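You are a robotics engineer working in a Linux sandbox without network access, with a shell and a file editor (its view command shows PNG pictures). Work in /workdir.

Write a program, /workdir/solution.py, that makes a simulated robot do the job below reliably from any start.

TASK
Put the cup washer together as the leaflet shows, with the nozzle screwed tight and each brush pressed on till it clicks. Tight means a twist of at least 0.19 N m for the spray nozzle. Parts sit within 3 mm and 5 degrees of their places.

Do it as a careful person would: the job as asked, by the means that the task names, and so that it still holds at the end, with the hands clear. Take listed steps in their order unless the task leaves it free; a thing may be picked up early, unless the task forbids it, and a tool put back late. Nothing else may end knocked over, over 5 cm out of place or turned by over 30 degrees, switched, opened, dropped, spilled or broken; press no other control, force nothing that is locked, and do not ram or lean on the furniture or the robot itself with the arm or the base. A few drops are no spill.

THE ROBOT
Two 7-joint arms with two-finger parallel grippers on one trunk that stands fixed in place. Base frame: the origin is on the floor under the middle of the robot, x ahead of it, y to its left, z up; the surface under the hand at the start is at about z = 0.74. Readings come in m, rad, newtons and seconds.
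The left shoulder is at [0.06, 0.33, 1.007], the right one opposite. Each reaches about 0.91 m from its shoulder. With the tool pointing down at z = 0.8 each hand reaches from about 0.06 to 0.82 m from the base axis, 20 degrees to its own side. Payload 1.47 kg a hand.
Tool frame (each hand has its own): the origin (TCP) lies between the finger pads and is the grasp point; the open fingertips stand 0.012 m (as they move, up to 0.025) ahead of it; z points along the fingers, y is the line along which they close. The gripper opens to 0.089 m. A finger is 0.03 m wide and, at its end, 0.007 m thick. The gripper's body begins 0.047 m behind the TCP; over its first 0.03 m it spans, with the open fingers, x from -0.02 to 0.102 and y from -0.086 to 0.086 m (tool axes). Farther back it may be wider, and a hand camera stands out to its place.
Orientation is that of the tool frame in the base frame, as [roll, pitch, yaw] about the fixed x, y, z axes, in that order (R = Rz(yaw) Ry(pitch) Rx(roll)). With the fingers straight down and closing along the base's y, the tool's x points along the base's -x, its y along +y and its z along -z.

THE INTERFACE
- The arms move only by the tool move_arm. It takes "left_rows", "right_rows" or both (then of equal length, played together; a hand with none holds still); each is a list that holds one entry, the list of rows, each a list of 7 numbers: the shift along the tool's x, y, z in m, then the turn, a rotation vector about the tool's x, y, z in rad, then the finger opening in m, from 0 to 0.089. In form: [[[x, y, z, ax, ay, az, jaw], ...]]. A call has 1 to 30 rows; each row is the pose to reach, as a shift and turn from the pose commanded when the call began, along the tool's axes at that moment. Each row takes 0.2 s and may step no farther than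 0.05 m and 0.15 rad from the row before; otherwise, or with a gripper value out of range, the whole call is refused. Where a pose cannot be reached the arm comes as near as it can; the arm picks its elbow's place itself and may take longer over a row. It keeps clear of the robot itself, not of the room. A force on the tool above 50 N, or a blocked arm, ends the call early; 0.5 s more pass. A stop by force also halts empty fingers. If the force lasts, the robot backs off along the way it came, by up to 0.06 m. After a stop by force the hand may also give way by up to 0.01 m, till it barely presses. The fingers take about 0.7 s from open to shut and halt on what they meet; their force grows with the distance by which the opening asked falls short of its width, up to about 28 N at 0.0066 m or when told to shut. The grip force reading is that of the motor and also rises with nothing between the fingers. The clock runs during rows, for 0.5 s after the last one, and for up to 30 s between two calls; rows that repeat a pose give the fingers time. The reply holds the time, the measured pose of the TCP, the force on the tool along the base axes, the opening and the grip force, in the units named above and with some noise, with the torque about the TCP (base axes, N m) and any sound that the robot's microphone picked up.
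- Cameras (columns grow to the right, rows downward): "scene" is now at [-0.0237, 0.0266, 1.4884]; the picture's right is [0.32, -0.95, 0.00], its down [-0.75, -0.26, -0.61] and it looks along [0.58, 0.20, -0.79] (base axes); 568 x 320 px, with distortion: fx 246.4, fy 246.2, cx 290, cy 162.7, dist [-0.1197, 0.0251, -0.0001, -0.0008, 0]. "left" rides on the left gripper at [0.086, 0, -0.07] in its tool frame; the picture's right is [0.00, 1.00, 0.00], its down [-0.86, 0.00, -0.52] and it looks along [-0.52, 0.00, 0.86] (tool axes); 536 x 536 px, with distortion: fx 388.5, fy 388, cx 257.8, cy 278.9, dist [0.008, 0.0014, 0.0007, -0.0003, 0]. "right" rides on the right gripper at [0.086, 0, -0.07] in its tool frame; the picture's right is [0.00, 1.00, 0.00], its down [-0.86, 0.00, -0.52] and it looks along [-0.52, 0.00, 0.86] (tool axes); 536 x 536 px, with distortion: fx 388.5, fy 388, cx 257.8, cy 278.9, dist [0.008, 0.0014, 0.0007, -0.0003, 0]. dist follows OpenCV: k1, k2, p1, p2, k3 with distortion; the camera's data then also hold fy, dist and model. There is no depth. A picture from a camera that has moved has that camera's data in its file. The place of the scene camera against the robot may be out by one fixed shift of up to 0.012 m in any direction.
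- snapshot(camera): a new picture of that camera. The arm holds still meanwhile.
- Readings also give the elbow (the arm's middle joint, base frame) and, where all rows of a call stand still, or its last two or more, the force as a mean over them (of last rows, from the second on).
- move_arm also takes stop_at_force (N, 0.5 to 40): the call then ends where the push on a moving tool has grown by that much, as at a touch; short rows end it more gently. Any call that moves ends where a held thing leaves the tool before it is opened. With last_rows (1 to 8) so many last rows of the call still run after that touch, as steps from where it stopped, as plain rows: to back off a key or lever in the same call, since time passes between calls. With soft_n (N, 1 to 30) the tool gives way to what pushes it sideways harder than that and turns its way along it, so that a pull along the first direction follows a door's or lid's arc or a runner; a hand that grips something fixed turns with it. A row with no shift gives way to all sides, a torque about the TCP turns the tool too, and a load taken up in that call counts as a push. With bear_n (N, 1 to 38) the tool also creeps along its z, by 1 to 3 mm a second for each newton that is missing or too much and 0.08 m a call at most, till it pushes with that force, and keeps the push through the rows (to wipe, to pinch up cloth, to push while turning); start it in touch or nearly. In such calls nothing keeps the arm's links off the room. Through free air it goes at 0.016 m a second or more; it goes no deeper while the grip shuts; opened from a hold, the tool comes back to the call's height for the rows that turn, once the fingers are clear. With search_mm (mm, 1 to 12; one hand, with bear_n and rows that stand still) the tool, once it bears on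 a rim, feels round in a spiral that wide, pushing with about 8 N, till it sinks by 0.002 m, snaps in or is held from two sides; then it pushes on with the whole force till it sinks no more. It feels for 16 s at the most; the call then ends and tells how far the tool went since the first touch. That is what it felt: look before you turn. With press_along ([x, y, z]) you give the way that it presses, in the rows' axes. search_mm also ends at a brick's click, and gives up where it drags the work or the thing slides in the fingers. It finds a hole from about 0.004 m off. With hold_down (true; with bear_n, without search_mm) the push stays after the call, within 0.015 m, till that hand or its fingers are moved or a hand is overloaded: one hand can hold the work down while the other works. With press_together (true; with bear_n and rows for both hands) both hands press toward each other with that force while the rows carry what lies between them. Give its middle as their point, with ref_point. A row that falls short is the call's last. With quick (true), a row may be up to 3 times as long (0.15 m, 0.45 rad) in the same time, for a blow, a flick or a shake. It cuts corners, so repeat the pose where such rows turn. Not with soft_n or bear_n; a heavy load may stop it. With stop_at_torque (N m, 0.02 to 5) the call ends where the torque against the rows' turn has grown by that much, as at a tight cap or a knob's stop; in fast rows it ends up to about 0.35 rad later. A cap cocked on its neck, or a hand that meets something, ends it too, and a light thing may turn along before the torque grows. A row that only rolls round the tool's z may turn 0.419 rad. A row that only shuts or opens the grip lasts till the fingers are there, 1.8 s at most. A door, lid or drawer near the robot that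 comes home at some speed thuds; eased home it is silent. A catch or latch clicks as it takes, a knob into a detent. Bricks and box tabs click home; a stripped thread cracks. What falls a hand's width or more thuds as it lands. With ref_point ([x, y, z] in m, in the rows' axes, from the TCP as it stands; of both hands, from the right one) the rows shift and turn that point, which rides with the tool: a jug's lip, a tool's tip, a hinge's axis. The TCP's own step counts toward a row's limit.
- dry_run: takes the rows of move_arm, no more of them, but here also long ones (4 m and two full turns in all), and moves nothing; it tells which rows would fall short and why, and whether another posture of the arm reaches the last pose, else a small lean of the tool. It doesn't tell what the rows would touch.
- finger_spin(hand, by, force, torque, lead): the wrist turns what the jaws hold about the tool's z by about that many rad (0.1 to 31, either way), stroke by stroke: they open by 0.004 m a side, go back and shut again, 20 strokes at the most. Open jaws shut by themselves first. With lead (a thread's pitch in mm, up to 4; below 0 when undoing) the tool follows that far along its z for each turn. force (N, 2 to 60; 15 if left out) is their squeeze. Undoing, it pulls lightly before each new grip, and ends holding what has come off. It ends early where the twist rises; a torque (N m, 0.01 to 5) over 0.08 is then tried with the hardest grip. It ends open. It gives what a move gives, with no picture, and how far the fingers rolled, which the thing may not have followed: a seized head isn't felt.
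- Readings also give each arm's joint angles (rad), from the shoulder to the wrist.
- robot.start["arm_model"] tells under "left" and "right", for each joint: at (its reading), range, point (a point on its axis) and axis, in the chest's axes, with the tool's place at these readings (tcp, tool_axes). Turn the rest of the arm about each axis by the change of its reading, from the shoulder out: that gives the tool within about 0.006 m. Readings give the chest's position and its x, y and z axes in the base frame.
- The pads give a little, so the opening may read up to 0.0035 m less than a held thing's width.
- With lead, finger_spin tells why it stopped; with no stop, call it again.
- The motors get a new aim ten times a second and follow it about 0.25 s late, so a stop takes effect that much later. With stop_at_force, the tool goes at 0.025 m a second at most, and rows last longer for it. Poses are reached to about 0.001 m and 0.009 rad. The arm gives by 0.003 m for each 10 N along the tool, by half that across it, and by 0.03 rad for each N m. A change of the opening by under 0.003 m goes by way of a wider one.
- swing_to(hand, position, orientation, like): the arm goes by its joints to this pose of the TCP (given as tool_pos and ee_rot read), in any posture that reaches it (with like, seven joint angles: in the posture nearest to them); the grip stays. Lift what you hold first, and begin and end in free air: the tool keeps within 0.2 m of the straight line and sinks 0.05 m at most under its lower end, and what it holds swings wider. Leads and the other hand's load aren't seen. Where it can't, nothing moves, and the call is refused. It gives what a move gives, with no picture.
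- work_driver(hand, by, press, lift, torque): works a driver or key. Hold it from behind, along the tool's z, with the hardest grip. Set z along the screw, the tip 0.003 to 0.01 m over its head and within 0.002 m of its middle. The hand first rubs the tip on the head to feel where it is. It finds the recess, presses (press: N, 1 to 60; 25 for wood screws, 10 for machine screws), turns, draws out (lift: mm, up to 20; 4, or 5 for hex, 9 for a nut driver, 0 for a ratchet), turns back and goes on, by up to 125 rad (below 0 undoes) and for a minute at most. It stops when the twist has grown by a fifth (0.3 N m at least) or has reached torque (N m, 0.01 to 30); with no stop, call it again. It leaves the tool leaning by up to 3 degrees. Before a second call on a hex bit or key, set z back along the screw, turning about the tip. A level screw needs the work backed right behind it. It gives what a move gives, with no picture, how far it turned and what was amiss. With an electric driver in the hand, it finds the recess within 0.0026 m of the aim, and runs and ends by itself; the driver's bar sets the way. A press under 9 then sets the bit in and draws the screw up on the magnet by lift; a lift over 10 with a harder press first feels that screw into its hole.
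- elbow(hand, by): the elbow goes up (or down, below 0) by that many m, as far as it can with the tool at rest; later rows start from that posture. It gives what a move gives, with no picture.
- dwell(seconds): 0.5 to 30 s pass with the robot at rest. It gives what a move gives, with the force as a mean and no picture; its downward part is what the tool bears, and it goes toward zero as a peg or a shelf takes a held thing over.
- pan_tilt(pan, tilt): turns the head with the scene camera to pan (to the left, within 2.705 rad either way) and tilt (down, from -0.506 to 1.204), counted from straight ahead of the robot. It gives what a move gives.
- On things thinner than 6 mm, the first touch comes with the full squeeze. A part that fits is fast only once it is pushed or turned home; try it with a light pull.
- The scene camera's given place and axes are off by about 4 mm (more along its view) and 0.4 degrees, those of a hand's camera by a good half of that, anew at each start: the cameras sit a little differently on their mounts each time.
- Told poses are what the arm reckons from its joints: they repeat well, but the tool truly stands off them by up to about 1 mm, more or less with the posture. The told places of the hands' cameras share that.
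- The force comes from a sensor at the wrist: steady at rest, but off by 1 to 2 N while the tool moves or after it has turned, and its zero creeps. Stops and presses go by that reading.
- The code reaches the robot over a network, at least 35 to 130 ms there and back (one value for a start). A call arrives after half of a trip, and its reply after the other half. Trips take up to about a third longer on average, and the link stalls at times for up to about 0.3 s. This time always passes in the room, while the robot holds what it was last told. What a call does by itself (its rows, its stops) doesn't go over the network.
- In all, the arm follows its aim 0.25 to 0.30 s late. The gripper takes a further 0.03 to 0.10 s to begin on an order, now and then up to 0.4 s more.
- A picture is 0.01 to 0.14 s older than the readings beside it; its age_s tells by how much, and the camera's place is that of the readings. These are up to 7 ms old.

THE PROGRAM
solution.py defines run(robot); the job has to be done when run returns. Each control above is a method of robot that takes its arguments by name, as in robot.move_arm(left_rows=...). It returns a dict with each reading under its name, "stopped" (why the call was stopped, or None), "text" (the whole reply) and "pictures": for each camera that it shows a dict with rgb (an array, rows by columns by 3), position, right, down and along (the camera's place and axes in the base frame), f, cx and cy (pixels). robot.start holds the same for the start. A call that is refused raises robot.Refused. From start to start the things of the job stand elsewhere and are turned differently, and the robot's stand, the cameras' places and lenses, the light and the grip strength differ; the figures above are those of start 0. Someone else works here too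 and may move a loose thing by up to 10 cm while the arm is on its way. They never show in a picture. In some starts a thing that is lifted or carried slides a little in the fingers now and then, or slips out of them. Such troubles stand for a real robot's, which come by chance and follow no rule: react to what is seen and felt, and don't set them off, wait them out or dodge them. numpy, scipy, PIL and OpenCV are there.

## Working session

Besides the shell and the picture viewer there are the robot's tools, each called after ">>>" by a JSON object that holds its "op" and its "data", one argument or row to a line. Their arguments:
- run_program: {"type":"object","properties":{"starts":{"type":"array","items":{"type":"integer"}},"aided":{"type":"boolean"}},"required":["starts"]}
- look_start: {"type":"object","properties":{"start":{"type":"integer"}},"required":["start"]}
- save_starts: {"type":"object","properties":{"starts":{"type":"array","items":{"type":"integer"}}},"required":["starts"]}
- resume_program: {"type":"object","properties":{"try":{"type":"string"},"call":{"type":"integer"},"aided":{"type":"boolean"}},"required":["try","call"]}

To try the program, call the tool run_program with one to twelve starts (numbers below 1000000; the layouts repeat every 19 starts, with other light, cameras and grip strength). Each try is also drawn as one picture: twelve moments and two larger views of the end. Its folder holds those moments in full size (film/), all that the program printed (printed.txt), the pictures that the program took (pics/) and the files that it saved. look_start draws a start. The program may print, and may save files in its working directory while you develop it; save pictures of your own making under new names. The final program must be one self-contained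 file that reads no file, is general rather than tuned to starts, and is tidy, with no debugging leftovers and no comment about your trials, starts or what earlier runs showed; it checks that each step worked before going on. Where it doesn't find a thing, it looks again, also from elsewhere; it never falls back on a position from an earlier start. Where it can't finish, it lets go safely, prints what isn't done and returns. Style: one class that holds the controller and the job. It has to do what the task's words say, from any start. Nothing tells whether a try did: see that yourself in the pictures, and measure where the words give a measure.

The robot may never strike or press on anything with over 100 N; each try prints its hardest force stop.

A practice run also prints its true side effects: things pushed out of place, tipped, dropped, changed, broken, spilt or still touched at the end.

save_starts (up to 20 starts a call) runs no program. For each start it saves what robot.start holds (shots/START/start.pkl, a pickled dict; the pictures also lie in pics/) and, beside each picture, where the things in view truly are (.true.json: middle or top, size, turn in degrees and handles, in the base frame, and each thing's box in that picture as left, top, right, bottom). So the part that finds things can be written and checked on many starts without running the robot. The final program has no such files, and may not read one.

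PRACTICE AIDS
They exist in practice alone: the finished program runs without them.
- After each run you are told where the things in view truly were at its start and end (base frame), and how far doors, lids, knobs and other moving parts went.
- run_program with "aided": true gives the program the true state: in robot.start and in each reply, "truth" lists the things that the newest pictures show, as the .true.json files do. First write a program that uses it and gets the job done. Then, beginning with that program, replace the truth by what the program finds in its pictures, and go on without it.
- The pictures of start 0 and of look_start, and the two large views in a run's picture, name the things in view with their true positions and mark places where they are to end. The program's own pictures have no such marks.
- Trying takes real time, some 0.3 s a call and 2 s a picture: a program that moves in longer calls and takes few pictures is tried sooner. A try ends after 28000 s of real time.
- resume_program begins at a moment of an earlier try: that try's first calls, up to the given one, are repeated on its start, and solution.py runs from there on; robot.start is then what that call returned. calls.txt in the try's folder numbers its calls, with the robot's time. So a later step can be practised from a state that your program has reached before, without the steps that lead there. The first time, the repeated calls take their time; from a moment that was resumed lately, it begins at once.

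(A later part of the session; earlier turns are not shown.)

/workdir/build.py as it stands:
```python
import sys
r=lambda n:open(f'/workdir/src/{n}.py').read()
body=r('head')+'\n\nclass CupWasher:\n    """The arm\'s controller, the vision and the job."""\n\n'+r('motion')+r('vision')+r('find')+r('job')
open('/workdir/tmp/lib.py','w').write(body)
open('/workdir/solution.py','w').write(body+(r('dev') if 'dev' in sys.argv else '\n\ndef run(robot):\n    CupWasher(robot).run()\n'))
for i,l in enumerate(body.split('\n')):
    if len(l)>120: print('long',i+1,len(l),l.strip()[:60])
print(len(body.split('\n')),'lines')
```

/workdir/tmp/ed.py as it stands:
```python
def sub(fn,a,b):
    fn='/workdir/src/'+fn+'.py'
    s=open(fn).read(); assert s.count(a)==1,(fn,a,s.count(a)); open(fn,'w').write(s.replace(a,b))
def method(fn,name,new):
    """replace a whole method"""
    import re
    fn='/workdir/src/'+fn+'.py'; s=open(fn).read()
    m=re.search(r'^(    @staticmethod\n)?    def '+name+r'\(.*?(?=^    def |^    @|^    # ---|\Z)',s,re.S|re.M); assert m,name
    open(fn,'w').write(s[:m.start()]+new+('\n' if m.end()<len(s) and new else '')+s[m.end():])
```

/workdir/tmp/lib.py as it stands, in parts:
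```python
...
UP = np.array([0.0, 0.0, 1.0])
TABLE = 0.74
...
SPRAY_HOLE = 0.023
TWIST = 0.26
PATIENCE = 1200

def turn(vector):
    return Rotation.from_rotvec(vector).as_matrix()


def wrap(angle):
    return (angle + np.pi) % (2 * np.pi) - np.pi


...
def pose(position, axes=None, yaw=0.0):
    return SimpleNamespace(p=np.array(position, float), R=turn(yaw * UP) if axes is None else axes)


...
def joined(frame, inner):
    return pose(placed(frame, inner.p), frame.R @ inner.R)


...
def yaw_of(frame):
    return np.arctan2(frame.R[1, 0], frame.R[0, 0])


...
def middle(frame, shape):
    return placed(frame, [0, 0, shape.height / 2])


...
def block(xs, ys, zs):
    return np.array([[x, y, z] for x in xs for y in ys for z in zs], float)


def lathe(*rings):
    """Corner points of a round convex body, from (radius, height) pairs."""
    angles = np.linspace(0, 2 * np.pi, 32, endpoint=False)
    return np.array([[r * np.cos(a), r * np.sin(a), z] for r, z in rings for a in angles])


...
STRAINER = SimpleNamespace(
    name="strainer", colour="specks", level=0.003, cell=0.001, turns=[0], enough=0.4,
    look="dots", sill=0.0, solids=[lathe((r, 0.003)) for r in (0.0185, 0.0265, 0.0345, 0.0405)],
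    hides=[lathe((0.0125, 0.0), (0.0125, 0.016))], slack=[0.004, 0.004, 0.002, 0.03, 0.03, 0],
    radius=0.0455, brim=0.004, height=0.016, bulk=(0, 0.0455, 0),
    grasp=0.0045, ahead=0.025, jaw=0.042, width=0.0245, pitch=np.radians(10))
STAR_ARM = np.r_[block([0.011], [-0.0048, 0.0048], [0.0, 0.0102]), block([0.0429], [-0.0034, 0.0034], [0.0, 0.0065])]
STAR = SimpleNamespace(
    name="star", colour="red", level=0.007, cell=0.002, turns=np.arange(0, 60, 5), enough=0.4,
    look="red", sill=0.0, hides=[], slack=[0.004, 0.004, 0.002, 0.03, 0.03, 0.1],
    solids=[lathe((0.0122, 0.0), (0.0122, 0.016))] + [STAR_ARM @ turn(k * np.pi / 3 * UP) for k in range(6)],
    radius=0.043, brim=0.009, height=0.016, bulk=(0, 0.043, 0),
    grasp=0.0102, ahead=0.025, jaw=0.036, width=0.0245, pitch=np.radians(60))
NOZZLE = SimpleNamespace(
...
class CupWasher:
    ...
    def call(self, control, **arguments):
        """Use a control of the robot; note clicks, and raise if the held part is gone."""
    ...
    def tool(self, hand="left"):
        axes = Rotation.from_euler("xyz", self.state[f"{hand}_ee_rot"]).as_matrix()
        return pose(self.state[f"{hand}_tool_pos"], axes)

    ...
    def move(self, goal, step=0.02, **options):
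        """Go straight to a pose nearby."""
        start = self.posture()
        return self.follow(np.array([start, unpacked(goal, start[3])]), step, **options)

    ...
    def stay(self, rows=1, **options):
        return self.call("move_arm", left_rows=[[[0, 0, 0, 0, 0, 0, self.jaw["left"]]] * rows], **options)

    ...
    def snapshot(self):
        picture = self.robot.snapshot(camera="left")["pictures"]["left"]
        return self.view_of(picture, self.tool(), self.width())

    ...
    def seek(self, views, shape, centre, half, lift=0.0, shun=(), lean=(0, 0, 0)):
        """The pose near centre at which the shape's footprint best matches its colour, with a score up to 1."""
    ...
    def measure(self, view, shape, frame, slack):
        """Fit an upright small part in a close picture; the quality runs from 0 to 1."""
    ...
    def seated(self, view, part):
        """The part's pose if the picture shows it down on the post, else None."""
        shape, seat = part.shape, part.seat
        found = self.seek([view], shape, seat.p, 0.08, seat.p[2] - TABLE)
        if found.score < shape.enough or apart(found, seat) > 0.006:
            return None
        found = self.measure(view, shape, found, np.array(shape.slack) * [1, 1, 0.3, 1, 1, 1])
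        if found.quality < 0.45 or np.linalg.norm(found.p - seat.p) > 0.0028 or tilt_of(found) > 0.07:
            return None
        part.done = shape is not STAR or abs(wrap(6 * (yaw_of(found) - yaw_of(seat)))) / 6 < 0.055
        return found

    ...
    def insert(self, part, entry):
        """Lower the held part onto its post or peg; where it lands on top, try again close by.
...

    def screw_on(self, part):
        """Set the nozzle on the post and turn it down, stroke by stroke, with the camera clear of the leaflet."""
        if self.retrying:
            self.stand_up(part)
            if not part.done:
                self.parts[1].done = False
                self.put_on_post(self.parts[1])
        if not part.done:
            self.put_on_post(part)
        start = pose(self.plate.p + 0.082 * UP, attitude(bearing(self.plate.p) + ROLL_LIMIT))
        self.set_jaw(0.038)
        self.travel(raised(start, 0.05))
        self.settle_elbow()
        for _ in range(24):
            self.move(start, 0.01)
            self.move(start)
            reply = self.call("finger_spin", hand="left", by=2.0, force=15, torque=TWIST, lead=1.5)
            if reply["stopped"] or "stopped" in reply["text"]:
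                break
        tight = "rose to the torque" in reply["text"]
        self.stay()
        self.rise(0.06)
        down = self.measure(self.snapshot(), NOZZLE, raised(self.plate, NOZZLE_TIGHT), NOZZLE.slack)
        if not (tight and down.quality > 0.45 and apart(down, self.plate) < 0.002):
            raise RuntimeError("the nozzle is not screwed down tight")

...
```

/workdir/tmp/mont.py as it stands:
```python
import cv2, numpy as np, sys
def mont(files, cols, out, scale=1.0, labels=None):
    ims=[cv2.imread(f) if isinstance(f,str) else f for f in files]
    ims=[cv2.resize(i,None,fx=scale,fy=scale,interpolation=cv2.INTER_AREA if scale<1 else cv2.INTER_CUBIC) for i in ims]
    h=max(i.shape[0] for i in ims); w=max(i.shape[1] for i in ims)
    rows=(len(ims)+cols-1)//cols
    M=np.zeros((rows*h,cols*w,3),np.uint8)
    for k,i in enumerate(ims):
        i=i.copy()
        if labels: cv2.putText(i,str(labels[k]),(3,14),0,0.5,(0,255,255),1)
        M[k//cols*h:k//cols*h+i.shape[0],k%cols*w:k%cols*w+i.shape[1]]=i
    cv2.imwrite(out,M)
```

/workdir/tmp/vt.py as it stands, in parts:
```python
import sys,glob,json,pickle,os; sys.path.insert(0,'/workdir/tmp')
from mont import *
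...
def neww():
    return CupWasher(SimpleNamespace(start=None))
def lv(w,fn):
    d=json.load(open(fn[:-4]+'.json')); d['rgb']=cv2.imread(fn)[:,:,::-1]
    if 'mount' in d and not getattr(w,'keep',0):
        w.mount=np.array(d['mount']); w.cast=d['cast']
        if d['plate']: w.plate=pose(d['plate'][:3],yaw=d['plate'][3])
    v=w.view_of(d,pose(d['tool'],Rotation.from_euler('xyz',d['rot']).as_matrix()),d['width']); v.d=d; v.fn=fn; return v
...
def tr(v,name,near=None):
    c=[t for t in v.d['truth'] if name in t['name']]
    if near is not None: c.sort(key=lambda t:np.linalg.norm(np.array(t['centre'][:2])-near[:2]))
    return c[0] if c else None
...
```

```bash
cd /workdir && for r in runs/00[3-8]_*; do echo "== $r $(wc -l < $r/printed.txt) lines; $(grep -c finger_spin $r/calls.txt) spins"; done; grep -il "torque" runs/00[3-8]*/printed.txt; grep -h -i "twist\|tight" runs/00[3-8]*/printed.txt | cut -c1-220 | sort | uniq -c | sort -rn | head -20; ls *.md notes* 2>/dev/null
```

```text
== runs/003_start1 31 lines; 0 spins
== runs/004_start1 27 lines; 0 spins
== runs/005_start1 37 lines; 0 spins
== runs/006_start1 31 lines; 3 spins
== runs/007_start1 26 lines; 3 spins
== runs/008_start1 23 lines; 3 spins
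runs/003_start1/printed.txt
runs/007_start1/printed.txt
      1  193.1 [0.525, 0.3023, 0.8169] [-3.132, 0.005, 1.367] F [-1.0, -0.2, 0.7] T [0.02, -0.16, 0.01] w 0.0372 g 0.2 J7 0.696 ['fingers rolled: 1.536', 'strokes: 4', 'stopped: the twist at the wrist rose to the torque asked fo
```

```bash
cd /workdir && cut -c1-260 runs/006_start1/printed.txt | tail -22; echo; cut -c1-260 runs/007_start1/printed.txt | tail -18
```

```text
   truth [([0.518, 0.295, 0.811], 29.0, 8)]
still 59.7 [0.5238, 0.3029, 0.8347] [3.138, -0.002, 2.617] F [-0.2, 0.2, 0.1] T [-0.02, -0.02, 0.0] w 0.0888 g 0.1 J7 2.239 []
   truth [([0.529, 0.314, 0.822], 29.0, 8)]
   truth [([0.53, 0.314, 0.887], 29.0, 8)]
go short [0.435 0.387 0.768] 64.8 [0.4364, 0.3831, 0.7743] [-3.126, 0.002, 3.136] F [-5.2, -8.4, 22.0] T [-0.55, 0.15, -0.11] w 0.0564 g 12.0 J7 2.463 []
still 65.8 [0.4372, 0.3845, 0.7764] [-3.11, 0.003, 3.133] F [-5.6, -4.8, 26.0] T [-1.15, 0.1, -0.2] w 0.0516 g 17.3 J7 2.447 []
   truth [([0.436, 0.388, 0.751], 94.0, 0)]
go short [0.435 0.387 0.85 ] 67.1 [0.433, 0.3864, 0.8409] [3.107, 0.0, -3.136] F [-0.2, 0.0, -0.2] T [0.0, -0.03, -0.01] w 0.0453 g 22.9 J7 2.585 []
go short [0.524 0.303 0.84 ] 70.0 [0.5189, 0.3083, 0.8409] [3.138, -0.003, -2.4] F [0.7, -0.4, -0.9] T [0.07, 0.1, 0.0] w 0.0453 g 21.9 J7 3.054 ['left hand out of reach, approached as far as the arm can: row 7 (row 7: joint 7 at its end (1 is at the shoulder)
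   truth [([0.436, 0.388, 0.751], 94.0, 0)]
go short [0.524 0.303 0.815] 71.9 [0.519, 0.3078, 0.8332] [3.138, -0.003, -2.4] F [-0.1, -0.1, -0.4] T [0.01, -0.01, 0.0] w 0.0453 g 21.3 J7 3.056 ['left hand out of reach, approached as far as the arm can: row 5 (row 5: joint 7 at its end (1 is at the shoulde
 71.9 [0.519, 0.3078, 0.8332] [3.138, -0.003, -2.4] F [-0.1, -0.1, -0.4] T [0.01, -0.01, 0.0] w 0.0453 g 21.3 J7 3.056 ['left hand out of reach, approached as far as the arm can: row 5 (row 5: joint 7 at its end (1 is at the shoulder); short by 0.003 m and 0.0
   truth [([0.436, 0.388, 0.751], 94.0, 0)]
 95.6 [0.5241, 0.3102, 0.8549] [3.053, 0.001, 1.635] F [-0.3, 1.4, 3.3] T [-0.16, -0.38, 0.0] w 0.0096 g 22.7 J7 0.841 ['fingers rolled: 5.411', 'strokes: 2', 'stopped: the grip shut on nothing']
   truth [([0.436, 0.388, 0.751], 94.0, 0)]
   truth [([0.547, 0.31, 0.804], 99.0, 64)]
 116.5 [0.5247, 0.3055, 0.8638] [3.098, -0.07, 0.592] F [-1.9, 0.7, 1.3] T [-0.11, -0.26, -0.01] w 0.0 g 18.0 J7 -0.094 ['fingers rolled: 4.189', 'strokes: 2', 'stopped: the grip shut on nothing']
   truth [([0.436, 0.388, 0.751], 94.0, 0)]
   truth [([0.505, 0.29, 0.799], -83.0, 47)]
 118.6 [0.5247, 0.3056, 0.8638] [3.098, -0.07, 0.592] F [-1.6, 1.0, 1.2] T [-0.15, -0.21, -0.01] w 0.0 g 18.4 J7 -0.094 ['fingers rolled: 0.0', 'strokes: 0', 'stopped: the jaws are shut, and hold nothing']
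   truth [([0.436, 0.388, 0.751], 94.0, 0)]
   truth [([0.505, 0.29, 0.799], -83.0, 47)]

   truth [([0.524, 0.303, 0.784], 30.0, 1)]
still 66.1 [0.5235, 0.3023, 0.8098] [3.136, -0.002, 2.615] F [0.2, 0.2, -0.4] T [-0.03, 0.02, 0.0] w 0.0399 g 0.1 J7 2.206 []
   truth [([0.524, 0.303, 0.784], 31.0, 0)]
   truth [([0.524, 0.303, 0.784], 31.0, 0)]
still 72.3 [0.4339, 0.3867, 0.7669] [3.14, -0.004, -3.138] F [0.5, -0.4, -0.6] T [0.05, 0.08, 0.0] w 0.0249 g 23.1 J7 2.473 []
   truth [([0.434, 0.387, 0.751], 95.0, 0)]
   truth [([0.524, 0.303, 0.824], 95.0, 0)]
go short [0.524 0.303 0.815] 79.8 [0.5245, 0.3028, 0.8251] [-3.138, 0.002, -3.141] F [-0.1, -0.3, 0.2] T [0.04, -0.02, 0.01] w 0.0249 g 23.6 J7 2.731 ["stopped in row 18 (left hand): FORCE's line, as far along as the tool go"]
   truth [([0.525, 0.303, 0.809], 95.0, 0)]
 120.5 [0.5254, 0.3031, 0.8208] [3.142, 0.009, 0.564] F [-0.9, 0.6, 0.7] T [-0.09, -0.13, 0.01] w 0.0381 g 0.1 J7 -0.026 ['fingers rolled: 12.008', 'strokes: 5']
   truth [([0.525, 0.303, 0.806], 128.0, 0)]
   truth [([0.524, 0.303, 0.784], 31.0, 0)]
 161.8 [0.5251, 0.3024, 0.8166] [3.135, -0.005, -2.023] F [-0.5, 0.1, 0.4] T [-0.03, -0.09, 0.0] w 0.0381 g 0.2 J7 -2.367 ['fingers rolled: 12.008', 'strokes: 5']
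   truth [([0.525, 0.303, 0.803], 164.0, 0)]
   truth [([0.524, 0.303, 0.784], 31.0, 0)]
 193.1 [0.525, 0.3023, 0.8169] [-3.132, 0.005, 1.367] F [-1.0, -0.2, 0.7] T [0.02, -0.16, 0.01] w 0.0372 g 0.2 J7 0.696 ['fingers rolled: 1.536', 'strokes: 4', 'stopped: the twist at the wrist rose to the torque asked for']
   truth [([0.525, 0.303, 0.803], 80.0, 0)]
   truth [([0.524, 0.303, 0.784], 31.0, 0)]
```

```bash
cd /workdir && grep -n finger_spin runs/026_start114/calls.txt | sed -n 12,13p; grep "inspect.*done=True nozzle" runs/026_start114/log.txt | cut -c1-170; cat > solution.py <<'EOF'
import numpy as np
def run(robot):
    def yaw():
        o=robot.snapshot(camera='left'); return [t['yaw'] for n in ('nozzle','star') for t in o['truth'] if n in t['name']]
    def mv(rows,**k): return robot.move_arm(left_rows=[rows],**k)
    print(yaw())
    mv([[0,0,0,0,0,0,0.0]]); r=mv([[0,0,0,0,0,0,0.0]]*3); print('zero',r['left_torque'][2],r['left_grip_force'])
    r=mv([[0,0,0,0,0,0.1*(i+1),0.0] for i in range(9)]); print(r['left_torque'][2],yaw())
    for i in range(16):
        r=mv([[0,0,0,0,0,0.035,0.0]]); print('roll %.3f twist %.2f'%(r['left_ee_rot'][2],r['left_torque'][2]),yaw())
    mv([[0,0,0,0,0,0,0.038]])
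    print('open',yaw())
EOF
```

```text
123:123 296.1 s finger_spin
126:126 316.1 s finger_spin
 137.4 inspect 0.0000 done=True nozzle [0.5758 0.4029 0.798 ] yaw 0.0 tilt 0.0 q 1.00 s -1.00 ('err', array([ 0.8, -0.1,  0. ]), 43.0, 0)
```

>>> {"op": "resume_program", "data": {
  "try": "026_start114",
  "call": 125,
  "aided": true
}}

```text
start 114: the program ran to its end; ended at 323 s after 39 calls; force stops 0; side effects: none; picture: runs/028_start114/film.png
truly, at the start (base frame, m): round strainer middle [0.466, 0.49, 0.748], turned -27.0 degrees; rinser star middle [0.43, 0.28, 0.748], turned -62.0 degrees; spray nozzle middle [0.404, 0.024, 0.751], turned -69.0 degrees; short brush middle [0.385, 0.128, 0.818], turned 81.0 degrees; tall brush middle [0.559, 0.102, 0.836], turned 81.0 degrees; short brush middle [0.472, 0.115, 0.818], turned 81.0 degrees; brush rest middle [0.472, 0.115, 0.755], turned -99.0 degrees; red line plug middle [0.6, -0.133, 0.748], turned -18.0 degrees
truly, at the end (base frame, m): round strainer middle [0.575, 0.404, 0.768], turned -36.0 degrees; rinser star middle [0.574, 0.403, 0.784], turned -30.0 degrees; spray nozzle middle [0.575, 0.403, 0.803], turned 39.0 degrees; short brush middle [0.385, 0.128, 0.818], turned 81.0 degrees; tall brush middle [0.559, 0.102, 0.836], turned 81.0 degrees; short brush middle [0.472, 0.115, 0.818], turned 81.0 degrees; cup washer leaflet middle [0.814, 0.306, 0.873], turned -107.0 degrees; brush rest middle [0.472, 0.115, 0.755], turned -99.0 degrees
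[114.0, -30.0]
zero 0.02 27.8
0.03 [63.0, -30.0]
roll 1.826 twist 0.03 [61.0, -30.0]
roll 1.791 twist 0.02 [59.0, -30.0]
roll 1.753 twist 0.00 [58.0, -30.0]
roll 1.717 twist 0.00 [56.0, -30.0]
roll 1.682 twist -0.02 [56.0, -30.0]
roll 1.651 twist 0.01 [56.0, -30.0]
roll 1.614 twist 0.03 [54.0, -30.0]
roll 1.581 twist 0.04 [53.0, -30.0]
roll 1.545 twist 0.05 [51.0, -30.0]
roll 1.512 twist 0.06 [49.0, -30.0]
roll 1.477 twist 0.02 [48.0, -30.0]
roll 1.445 twist 0.08 [46.0, -30.0]
roll 1.408 twist 0.09 [44.0, -30.0]
roll 1.374 twist 0.12 [43.0, -30.0]
roll 1.339 twist 0.12 [41.0, -30.0]
roll 1.307 twist 0.12 [39.0, -30.0]
open [39.0, -30.0]
```

```bash
cd /workdir && cat > solution.py <<'EOF'
import numpy as np
def run(robot):
    def yaw():
        o=robot.snapshot(camera='left'); return 43-[t['yaw'] for t in o['truth'] if 'nozzle' in t['name']][0]
    def mv(rows,**k): return robot.move_arm(left_rows=[rows],**k)
    mv([[0,0,0,0,0,0,0.0]]); r=mv([[0,0,0,0,0,0,0.0]]*3); print('zero',r['left_torque'][2],r['left_grip_force'])
    r=mv([[0,0,0,0,0,0.1*(i+1),0.0] for i in range(11)]); print(r['left_torque'][2],yaw())
    mv([[0,0,0,0,0,0,0.038]]); mv([[0,0,0,0,0,-0.1*(i+1),0.038] for i in range(8)])
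    for tq in (0.085,0.10,0.13,0.16,0.19,0.22,0.26,0.30,0.34):
        r=robot.finger_spin(hand='left',by=0.6,force=15,torque=tq,lead=1.5)
        print(tq,r['stopped'],r['fingers rolled'],r['strokes'],'past',yaw())
EOF
```

```text
(no output)
```

>>> {"op": "resume_program", "data": {
  "try": "026_start114",
  "call": 125,
  "aided": true
}}

```text
start 114: the program ran to its end; ended at 412 s after 24 calls; force stops 0; side effects: none; picture: runs/029_start114/film.png
truly, at the start (base frame, m): round strainer middle [0.466, 0.49, 0.748], turned -27.0 degrees; rinser star middle [0.43, 0.28, 0.748], turned -62.0 degrees; spray nozzle middle [0.404, 0.024, 0.751], turned -69.0 degrees; short brush middle [0.385, 0.128, 0.818], turned 81.0 degrees; tall brush middle [0.559, 0.102, 0.836], turned 81.0 degrees; short brush middle [0.472, 0.115, 0.818], turned 81.0 degrees; brush rest middle [0.472, 0.115, 0.755], turned -99.0 degrees; red line plug middle [0.6, -0.133, 0.748], turned -18.0 degrees
truly, at the end (base frame, m): round strainer middle [0.575, 0.404, 0.768], turned -36.0 degrees; rinser star middle [0.574, 0.403, 0.784], turned -30.0 degrees; spray nozzle middle [0.575, 0.403, 0.803], turned 29.0 degrees; short brush middle [0.385, 0.128, 0.818], turned 81.0 degrees; tall brush middle [0.559, 0.102, 0.836], turned 81.0 degrees; short brush middle [0.472, 0.115, 0.818], turned 81.0 degrees; cup washer leaflet middle [0.814, 0.306, 0.873], turned -107.0 degrees; brush rest middle [0.472, 0.115, 0.755], turned -99.0 degrees
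zero -0.01 27.9
0.02 -11.0
0.085 the twist at the wrist rose to the torque asked for 0.017 2 past -3.0
0.1 the twist at the wrist rose to the torque asked for 0.017 2 past -2.0
0.13 the twist at the wrist rose to the torque asked for 0.017 2 past -2.0
0.16 the twist at the wrist rose to the torque asked for 0.157 2 past 4.0
0.19 the twist at the wrist rose to the torque asked for 0.017 2 past 9.0
0.22 the twist at the wrist rose to the torque asked for 0.017 2 past 12.0
0.26 the twist at the wrist rose to the torque asked for 0.017 2 past 13.0
0.3 None 0.593 2 past 14.0
0.34 None 0.593 1 past 14.0
```

```bash
cd /workdir && cat > solution.py <<'EOF'
import numpy as np
def run(robot):
    def yaw():
        o=robot.snapshot(camera='left'); return 43-[t['yaw'] for t in o['truth'] if 'nozzle' in t['name']][0]
    def mv(rows,**k): return robot.move_arm(left_rows=[rows],**k)
    mv([[0,0,0,0,0,0,0.0]]); r=mv([[0,0,0,0,0,0,0.0]]*3); print('zero',r['left_torque'][2],r['left_grip_force'])
    r=mv([[0,0,0,0,0,0.1*(i+1),0.0] for i in range(11)]); print(r['left_torque'][2],yaw())
    for tq in (0.06,0.09,0.12,0.15,0.17,0.19,0.21,0.23):
        mv([[0,0,0,0,0,0,0.038]]); r0=mv([[0,0,0,0,0,0,0.038]]*2); mv([[0,0,0,0,0,0,0.0]]); r1=mv([[0,0,0,0,0,0,0.0]]*2)
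        r=mv([[0,0,0,0,0,0.012*(i+1),0.0] for i in range(25)],stop_at_torque=tq)
        print(tq,'open %.2f shut %.2f end %.2f'%(r0['left_torque'][2],r1['left_torque'][2],r['left_torque'][2]),'rolled %.3f'%(r1['left_ee_rot'][2]-r['left_ee_rot'][2]),(r['stopped'] or '')[:30],'past',yaw())
EOF
```

```text
(no output)
```

>>> {"op": "resume_program", "data": {
  "try": "026_start114",
  "call": 125,
  "aided": true
}}

```text
start 114: the program ran to its end; ended at 361 s after 52 calls; force stops 0; side effects: washer nozzle is still touched; picture: runs/030_start114/film.png
truly, at the start (base frame, m): round strainer middle [0.466, 0.49, 0.748], turned -27.0 degrees; rinser star middle [0.43, 0.28, 0.748], turned -62.0 degrees; spray nozzle middle [0.404, 0.024, 0.751], turned -69.0 degrees; short brush middle [0.385, 0.128, 0.818], turned 81.0 degrees; tall brush middle [0.559, 0.102, 0.836], turned 81.0 degrees; short brush middle [0.472, 0.115, 0.818], turned 81.0 degrees; brush rest middle [0.472, 0.115, 0.755], turned -99.0 degrees; red line plug middle [0.6, -0.133, 0.748], turned -18.0 degrees
truly, at the end (base frame, m): round strainer middle [0.575, 0.404, 0.768], turned -36.0 degrees; rinser star middle [0.574, 0.403, 0.784], turned -31.0 degrees; spray nozzle middle [0.575, 0.403, 0.803], turned 36.0 degrees; short brush middle [0.385, 0.128, 0.818], turned 81.0 degrees; tall brush middle [0.559, 0.102, 0.836], turned 81.0 degrees; short brush middle [0.472, 0.115, 0.818], turned 81.0 degrees; cup washer leaflet middle [0.814, 0.306, 0.873], turned -107.0 degrees; brush rest middle [0.472, 0.115, 0.755], turned -99.0 degrees
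zero -0.01 27.9
0.02 -11.0
0.06 open 0.00 shut -0.03 end 0.03 rolled 0.126 stopped in row 12 (left hand): past -7.0
0.09 open 0.00 shut -0.02 end -0.05 rolled 0.049 stopped in row 5 (left hand):  past -5.0
0.12 open 0.00 shut -0.03 end -0.08 rolled 0.076 stopped in row 9 (left hand):  past -1.0
0.15 open -0.01 shut -0.01 end -0.01 rolled 0.055 stopped in row 6 (left hand):  past 2.0
0.17 open -0.01 shut -0.01 end 0.01 rolled 0.034 stopped in row 4 (left hand):  past 4.0
0.19 open 0.00 shut -0.01 end -0.07 rolled 0.030 stopped in row 4 (left hand):  past 5.0
0.21 open 0.00 shut 0.01 end 0.00 rolled 0.038 stopped in row 5 (left hand):  past 7.0
0.23 open -0.01 shut 0.01 end -0.08 rolled 0.015 stopped in row 3 (left hand):  past 7.0
```

```bash
cd /workdir && cat > solution.py <<'EOF'
import numpy as np
def run(robot):
    def yaw():
        o=robot.snapshot(camera='left'); T=o['truth']; return 130-[t['yaw'] for t in T if 'nozzle' in t['name']][0],[t['yaw'] for t in T if 'star' in t['name']]
    print(yaw())
    for tq,by in ((0.22,0.5),(0.22,0.5),(0.22,0.5),(0.3,0.5),(0.3,0.5),(0.22,0.5),(0.22,0.5),(0.24,0.5),(0.24,0.5)):
        r=robot.finger_spin(hand='left',by=by,force=15,torque=tq,lead=1.5)
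        print(tq,r['stopped'],r['fingers rolled'],r['strokes'],'past',yaw(),r['time_s'])
EOF
```

```text
(no output)
```

>>> {"op": "resume_program", "data": {
  "try": "026_start113",
  "call": 151,
  "aided": true
}}

```text
start 113: the program ran to its end; ended at 458 s after 19 calls; force stops 0; side effects: none; picture: runs/031_start113/film.png
truly, at the start (base frame, m): round strainer middle [0.379, 0.456, 0.748], turned -76.0 degrees; rinser star middle [0.344, 0.285, 0.748], turned 131.0 degrees; spray nozzle middle [0.333, 0.164, 0.751], turned 151.0 degrees; short brush middle [0.375, 0.048, 0.818], turned 64.0 degrees; tall brush middle [0.533, -0.03, 0.836], turned 64.0 degrees; short brush middle [0.454, 0.009, 0.818], turned 64.0 degrees; brush rest middle [0.454, 0.009, 0.755], turned -116.0 degrees; red line plug middle [0.55, -0.183, 0.748], turned -18.0 degrees; blue line plug middle [0.604, -0.183, 0.748], turned -18.0 degrees; yellow line plug middle [0.658, -0.183, 0.748], turned -18.0 degrees; cup washer leaflet middle [0.766, 0.275, 0.873], turned -79.0 degrees; white line plug middle [0.712, -0.183, 0.748], turned -18.0 degrees
truly, at the end (base frame, m): round strainer middle [0.525, 0.354, 0.768], turned -75.0 degrees; rinser star middle [0.525, 0.353, 0.784], turned 147.0 degrees; spray nozzle middle [0.525, 0.353, 0.803], turned 118.0 degrees; short brush middle [0.375, 0.048, 0.818], turned 64.0 degrees; tall brush middle [0.533, -0.03, 0.836], turned 64.0 degrees; short brush middle [0.454, 0.009, 0.818], turned 64.0 degrees; cup washer leaflet middle [0.766, 0.275, 0.873], turned -79.0 degrees; brush rest middle [0.454, 0.009, 0.755], turned -116.0 degrees
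(9.0, [148.0])
0.22 None 0.506 1 past (9.0, [148.0]) 361.7
0.22 None 0.506 2 past (10.0, [148.0]) 375.1
0.22 the twist at the wrist rose to the torque asked for 0.175 2 past (10.0, [148.0]) 387.1
0.3 None 0.506 1 past (10.0, [148.0]) 393.3
0.3 None 0.506 2 past (11.0, [148.0]) 406.1
0.22 None 0.506 2 past (11.0, [148.0]) 419.2
0.22 the twist at the wrist rose to the torque asked for 0.279 2 past (11.0, [147.0]) 431.6
0.24 None 0.506 2 past (12.0, [147.0]) 444.8
0.24 None 0.506 2 past (12.0, [147.0]) 458.3
```

```bash
cd /workdir && cat > tmp/e57.py <<'EOF'
import sys; sys.path.insert(0,'/workdir/tmp')
from ed import *
sub('job','''        for _ in range(24):
            self.move(start, 0.01)
            self.move(start)
            reply = self.call("finger_spin", hand="left", by=2.0, force=15, torque=TWIST, lead=1.5)
            if reply["stopped"] or "stopped" in reply["text"]:
                break
        tight = "rose to the torque" in reply["text"]
        self.stay()
''','''        tight = self.tighten(start)
        self.stay()
''')
sub('job','''    def screw_on(self, part):
        """Set the nozzle on the post and turn it down, stroke by stroke, with the camera clear of the leaflet."""
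''','''    def tighten(self, start):
        """Turn the nozzle down, always from the same pose; tell whether it has withstood the twist twice.

        Weak fingers slide on the knurl, so after the length of the thread the twist asked for sinks to the least.
        """
        withstood = 0
        for twist in np.interp(range(30), [15, 22], TWISTS):
            self.move(start, 0.01)
            self.move(start)
            stop = self.call("finger_spin", hand="left", by=2.0, force=15, torque=float(twist), lead=1.5)["stopped"]
            withstood += "rose to the torque" in (stop or "")
            if withstood == 2 or (stop and "rose to the torque" not in stop):
                break
        return withstood == 2

    def screw_on(self, part):
        """Set the nozzle on the post and screw it tight, with the camera clear of the leaflet."""
''')
sub('head','TWIST = 0.26\n','TWISTS = (0.26, 0.2)\n')
sub('job','''        """The part's pose if the picture shows it down on the post, else None."""
''','''        """The part's pose if the picture shows it down on the post, else None.

        The star also has to be turned right, with an allowance for the nozzle dragging it clockwise later.
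        """
''')
sub('job','abs(wrap(6 * (yaw_of(found) - yaw_of(seat)))) / 6 < 0.055','-0.04 < wrap(6 * (yaw_of(found) - yaw_of(seat))) / 6 < 0.06')
EOF
python tmp/e57.py; python build.py dev; cd tmp; cat > t48.py <<'EOF'
from vt import *
import re
from multiprocessing import Pool
def one(a):
    r,name=a; sh=STAR if name=='star' else STRAINER
    L=open(r+'/log.txt').read()
    fs=sorted(glob.glob(r+f'/d*_{name}_*.png')); hs=[i for i,f in enumerate(fs) if 'held' in f]
    ins=re.findall(name+r" \[.*?\] tool \[(.*?)\]",L)
    if len(ins)!=1 or len(hs)>3 or not hs: return None
    w=neww(); v0=lv(w,fs[hs[0]-1]); t=tr(v0,name); c=np.array(t['centre'])
    a=w.measure(v0,sh,w.seek([v0],sh,c,0.08),sh.slack); dz0=a.p[2]-TABLE
    v=lv(w,fs[hs[-1]]); h=v.d['hold']; e=joined(v.tool,pose(h[0],np.array(h[1])))
    f=w.measure(v,sh,e,sh.slack); t=tr(v,name); err=(middle(f,sh)-t['centre'])
    v1=lv(w,fs[hs[0]]); h=v1.d['hold']; h0=pose(h[0],np.array(h[1])); h0.p=h0.p-dz0*UP@v1.tool.R
    dz=f.p[2]-joined(v.tool,h0).p[2]; sight=f.p-v.place; shift=-dz*sight/sight[2]
    return [float(ins[0].split()[0]),dz0*1e3,dz*1e3,shift@v.tool.R[:,0]*1e3,err@v.tool.R[:,0]*1e3,err[2]*1e3,f.quality,len(re.findall('peck',L.split('STEP put_on_post '+name)[1].split('STEP')[0]))]
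for name in ('star','strainer'):
    rs=sorted(glob.glob('/workdir/runs/01[4-9]_*'))+sorted(glob.glob('/workdir/runs/02[0156]_*'))
    R=np.array([x for x in Pool(2).map(one,[(r,name) for r in rs]) if x])
    print(name,len(R),'cols: inserted x, dz table, dz held, shift x, err x, err z, q, pecks'); print('mean',R.mean(0)); print('std',R.std(0)); print('corr',np.corrcoef(R.T)[0],np.corrcoef(R.T)[4])
    print(R[R[:,7]>0]); print('dz range',np.sort(R[:,2])[[0,1,2,3,-2,-1]])
EOF
python t48.py
```

```text
1370 lines
star 60 cols: inserted x, dz table, dz held, shift x, err x, err z, q, pecks
mean [-0.84 -0.56 -0.96  0.78 -1.3  -0.95  0.86  0.97]
std [0.58 0.44 0.49 0.4  0.8  0.52 0.07 1.86]
corr [ 1.    0.13  0.45 -0.45  0.32  0.38  0.29 -0.55] [ 0.32  0.46  0.64 -0.63  1.    0.59  0.39 -0.07]
[[-0.8  -0.11 -1.12  0.9  -0.71 -1.13  0.86  4.  ]
 [-0.3  -0.53 -0.52  0.42 -1.13 -0.33  0.92  3.  ]
 [-1.2   0.4  -0.27  0.22 -0.41 -0.77  0.92  4.  ]
 [-1.4  -0.76 -1.68  1.36 -2.41 -1.85  0.77  5.  ]
 [-1.2  -0.34 -0.78  0.63 -1.95 -0.66  0.89  4.  ]
 [-1.2  -0.03 -0.58  0.47 -1.66 -0.37  0.97  4.  ]
 [-1.7  -0.1  -1.03  0.83 -1.32 -1.04  0.87  5.  ]
 [-1.5  -0.42 -1.12  0.9  -2.41 -1.5   0.91  5.  ]
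 [-2.1  -0.52 -0.62  0.5  -0.65 -0.42  0.91  5.  ]
 [-1.2  -0.44 -0.94  0.77 -0.7  -1.53  0.87  4.  ]
 [-1.6  -0.76 -1.39  1.12 -2.11 -1.79  0.81  5.  ]
 [-2.3  -0.53 -1.23  1.   -1.78 -1.51  0.82  5.  ]
 [-1.5  -1.09 -1.61  1.32 -0.7  -1.39  0.67  5.  ]]
dz range [-1.85 -1.79 -1.76 -1.72  0.03  0.19]
strainer 68 cols: inserted x, dz table, dz held, shift x, err x, err z, q, pecks
mean [-0.3   0.    0.25 -0.22 -0.74  0.41  0.95  0.1 ]
std [0.36 0.27 0.72 0.61 0.62 0.42 0.04 0.6 ]
corr [ 1.   -0.14 -0.01  0.01  0.08 -0.05 -0.08 -0.  ] [ 0.08  0.03  0.03 -0.04  1.   -0.01 -0.09 -0.14]
[[-1.2  -0.34  0.17 -0.15 -1.04 -0.32  0.85  4.  ]
 [ 0.9   0.1   0.35 -0.29 -1.49 -0.03  0.94  3.  ]]
dz range [-2.91 -2.7  -2.2  -0.44  1.14  1.2 ]
```

```bash
cd /workdir/tmp; cat > t49.py <<'EOF'
from vt import *
import re
from multiprocessing import Pool
def one(a):
    r,tip,scale=a; name='star'; sh=STAR
    arm=np.r_[block([0.011], [-0.0048, 0.0048], [0.0, 0.0102]), block([tip], [-0.0034, 0.0034], [0.0, 0.0065])]*[scale,scale,1]
    sh.solids=[lathe((0.0122, 0.0), (0.0122, 0.016))] + [arm @ turn(k * np.pi / 3 * UP) for k in range(6)]
    fs=sorted(glob.glob(r+f'/d*_{name}_*.png')); hs=[i for i,f in enumerate(fs) if 'held' in f]
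    if len(hs)!=2: return None
    out=[]
    for i in (hs[0]-2,hs[0]-1,hs[1],len(fs)-1):
        w=neww(); v=lv(w,fs[i]); t=tr(v,name); c=np.array(t['centre'])
        a=w.measure(v,sh,pose(c-0.008*UP,yaw=np.radians(t['yaw'])),sh.slack); e=middle(a,sh)-c
        out+=[e[2]*1e3,e@v.tool.R[:,0]*1e3,a.quality]
    return out
rs=sorted(glob.glob('/workdir/runs/018_*'))+sorted(glob.glob('/workdir/runs/02[156]_*'))
for tip,scale in ((0.0429,1),(0.0425,1),(0.0422,1),(0.0429,0.993)):
    R=np.array([x for x in Pool(2).map(one,[(r,tip,scale) for r in rs]) if x])
    print(tip,scale,len(R),'z,x,q far|near|held|seated'); print('  mean',R.mean(0)); print('  std ',R.std(0))
EOF
python t49.py
```

```text
0.0429 1 28 z,x,q far|near|held|seated
  mean [-0.57 -1.11  0.93 -0.51 -1.14  0.95 -0.92 -1.27  0.86 -0.48 -0.95  0.83]
  std  [0.36 0.69 0.04 0.37 0.7  0.03 0.55 0.79 0.06 0.91 0.86 0.05]
0.0425 1 28 z,x,q far|near|held|seated
  mean [ 0.66 -0.49  0.93  0.37 -0.54  0.94 -0.18 -0.62  0.81  0.65 -0.38  0.83]
  std  [0.37 0.7  0.05 0.4  0.7  0.04 0.6  0.84 0.06 0.83 0.85 0.06]
0.0422 1 28 z,x,q far|near|held|seated
  mean [ 1.5  -0.07  0.92  0.97 -0.13  0.92  0.29 -0.16  0.76  1.48  0.05  0.83]
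  std  [0.41 0.71 0.05 0.41 0.7  0.04 0.63 0.9  0.07 0.78 0.83 0.06]
0.0429 0.993 28 z,x,q far|near|held|seated
  mean [ 0.52 -0.58  0.93  0.27 -0.62  0.95 -0.32 -0.74  0.84  0.48 -0.48  0.84]
  std  [0.35 0.69 0.04 0.38 0.7  0.03 0.57 0.82 0.06 0.87 0.86 0.06]
```

```bash
cd /workdir && cat > tmp/e58.py <<'EOF'
import sys; sys.path.insert(0,'/workdir/tmp')
from ed import *
sub('head','STAR_ARM = np.r_[block([0.011], [-0.0048, 0.0048], [0.0, 0.0102]), block([0.0429], [-0.0034, 0.0034], [0.0, 0.0065])]','STAR_ARM = np.r_[block([0.011], [-0.0047, 0.0047], [0.0, 0.0102]), block([0.0425], [-0.0033, 0.0033], [0.0, 0.0065])]')
sub('head','grasp=0.0102, ahead','grasp=0.0094, ahead')
EOF
python tmp/e58.py; python build.py dev; cd tmp; sed -i 's/^    arm=np.r_.*$//; s/^    sh.solids=.*$//; s/for tip,scale in .*/for tip,scale in ((0,0),):/' t49.py; python t49.py
```

```text
1370 lines
0 0 28 z,x,q far|near|held|seated
  mean [ 1.09 -0.33  0.94  0.68 -0.35  0.95 -0.01 -0.46  0.87  0.96 -0.25  0.84]
  std  [0.37 0.7  0.04 0.37 0.69 0.03 0.57 0.81 0.06 0.87 0.85 0.05]
```

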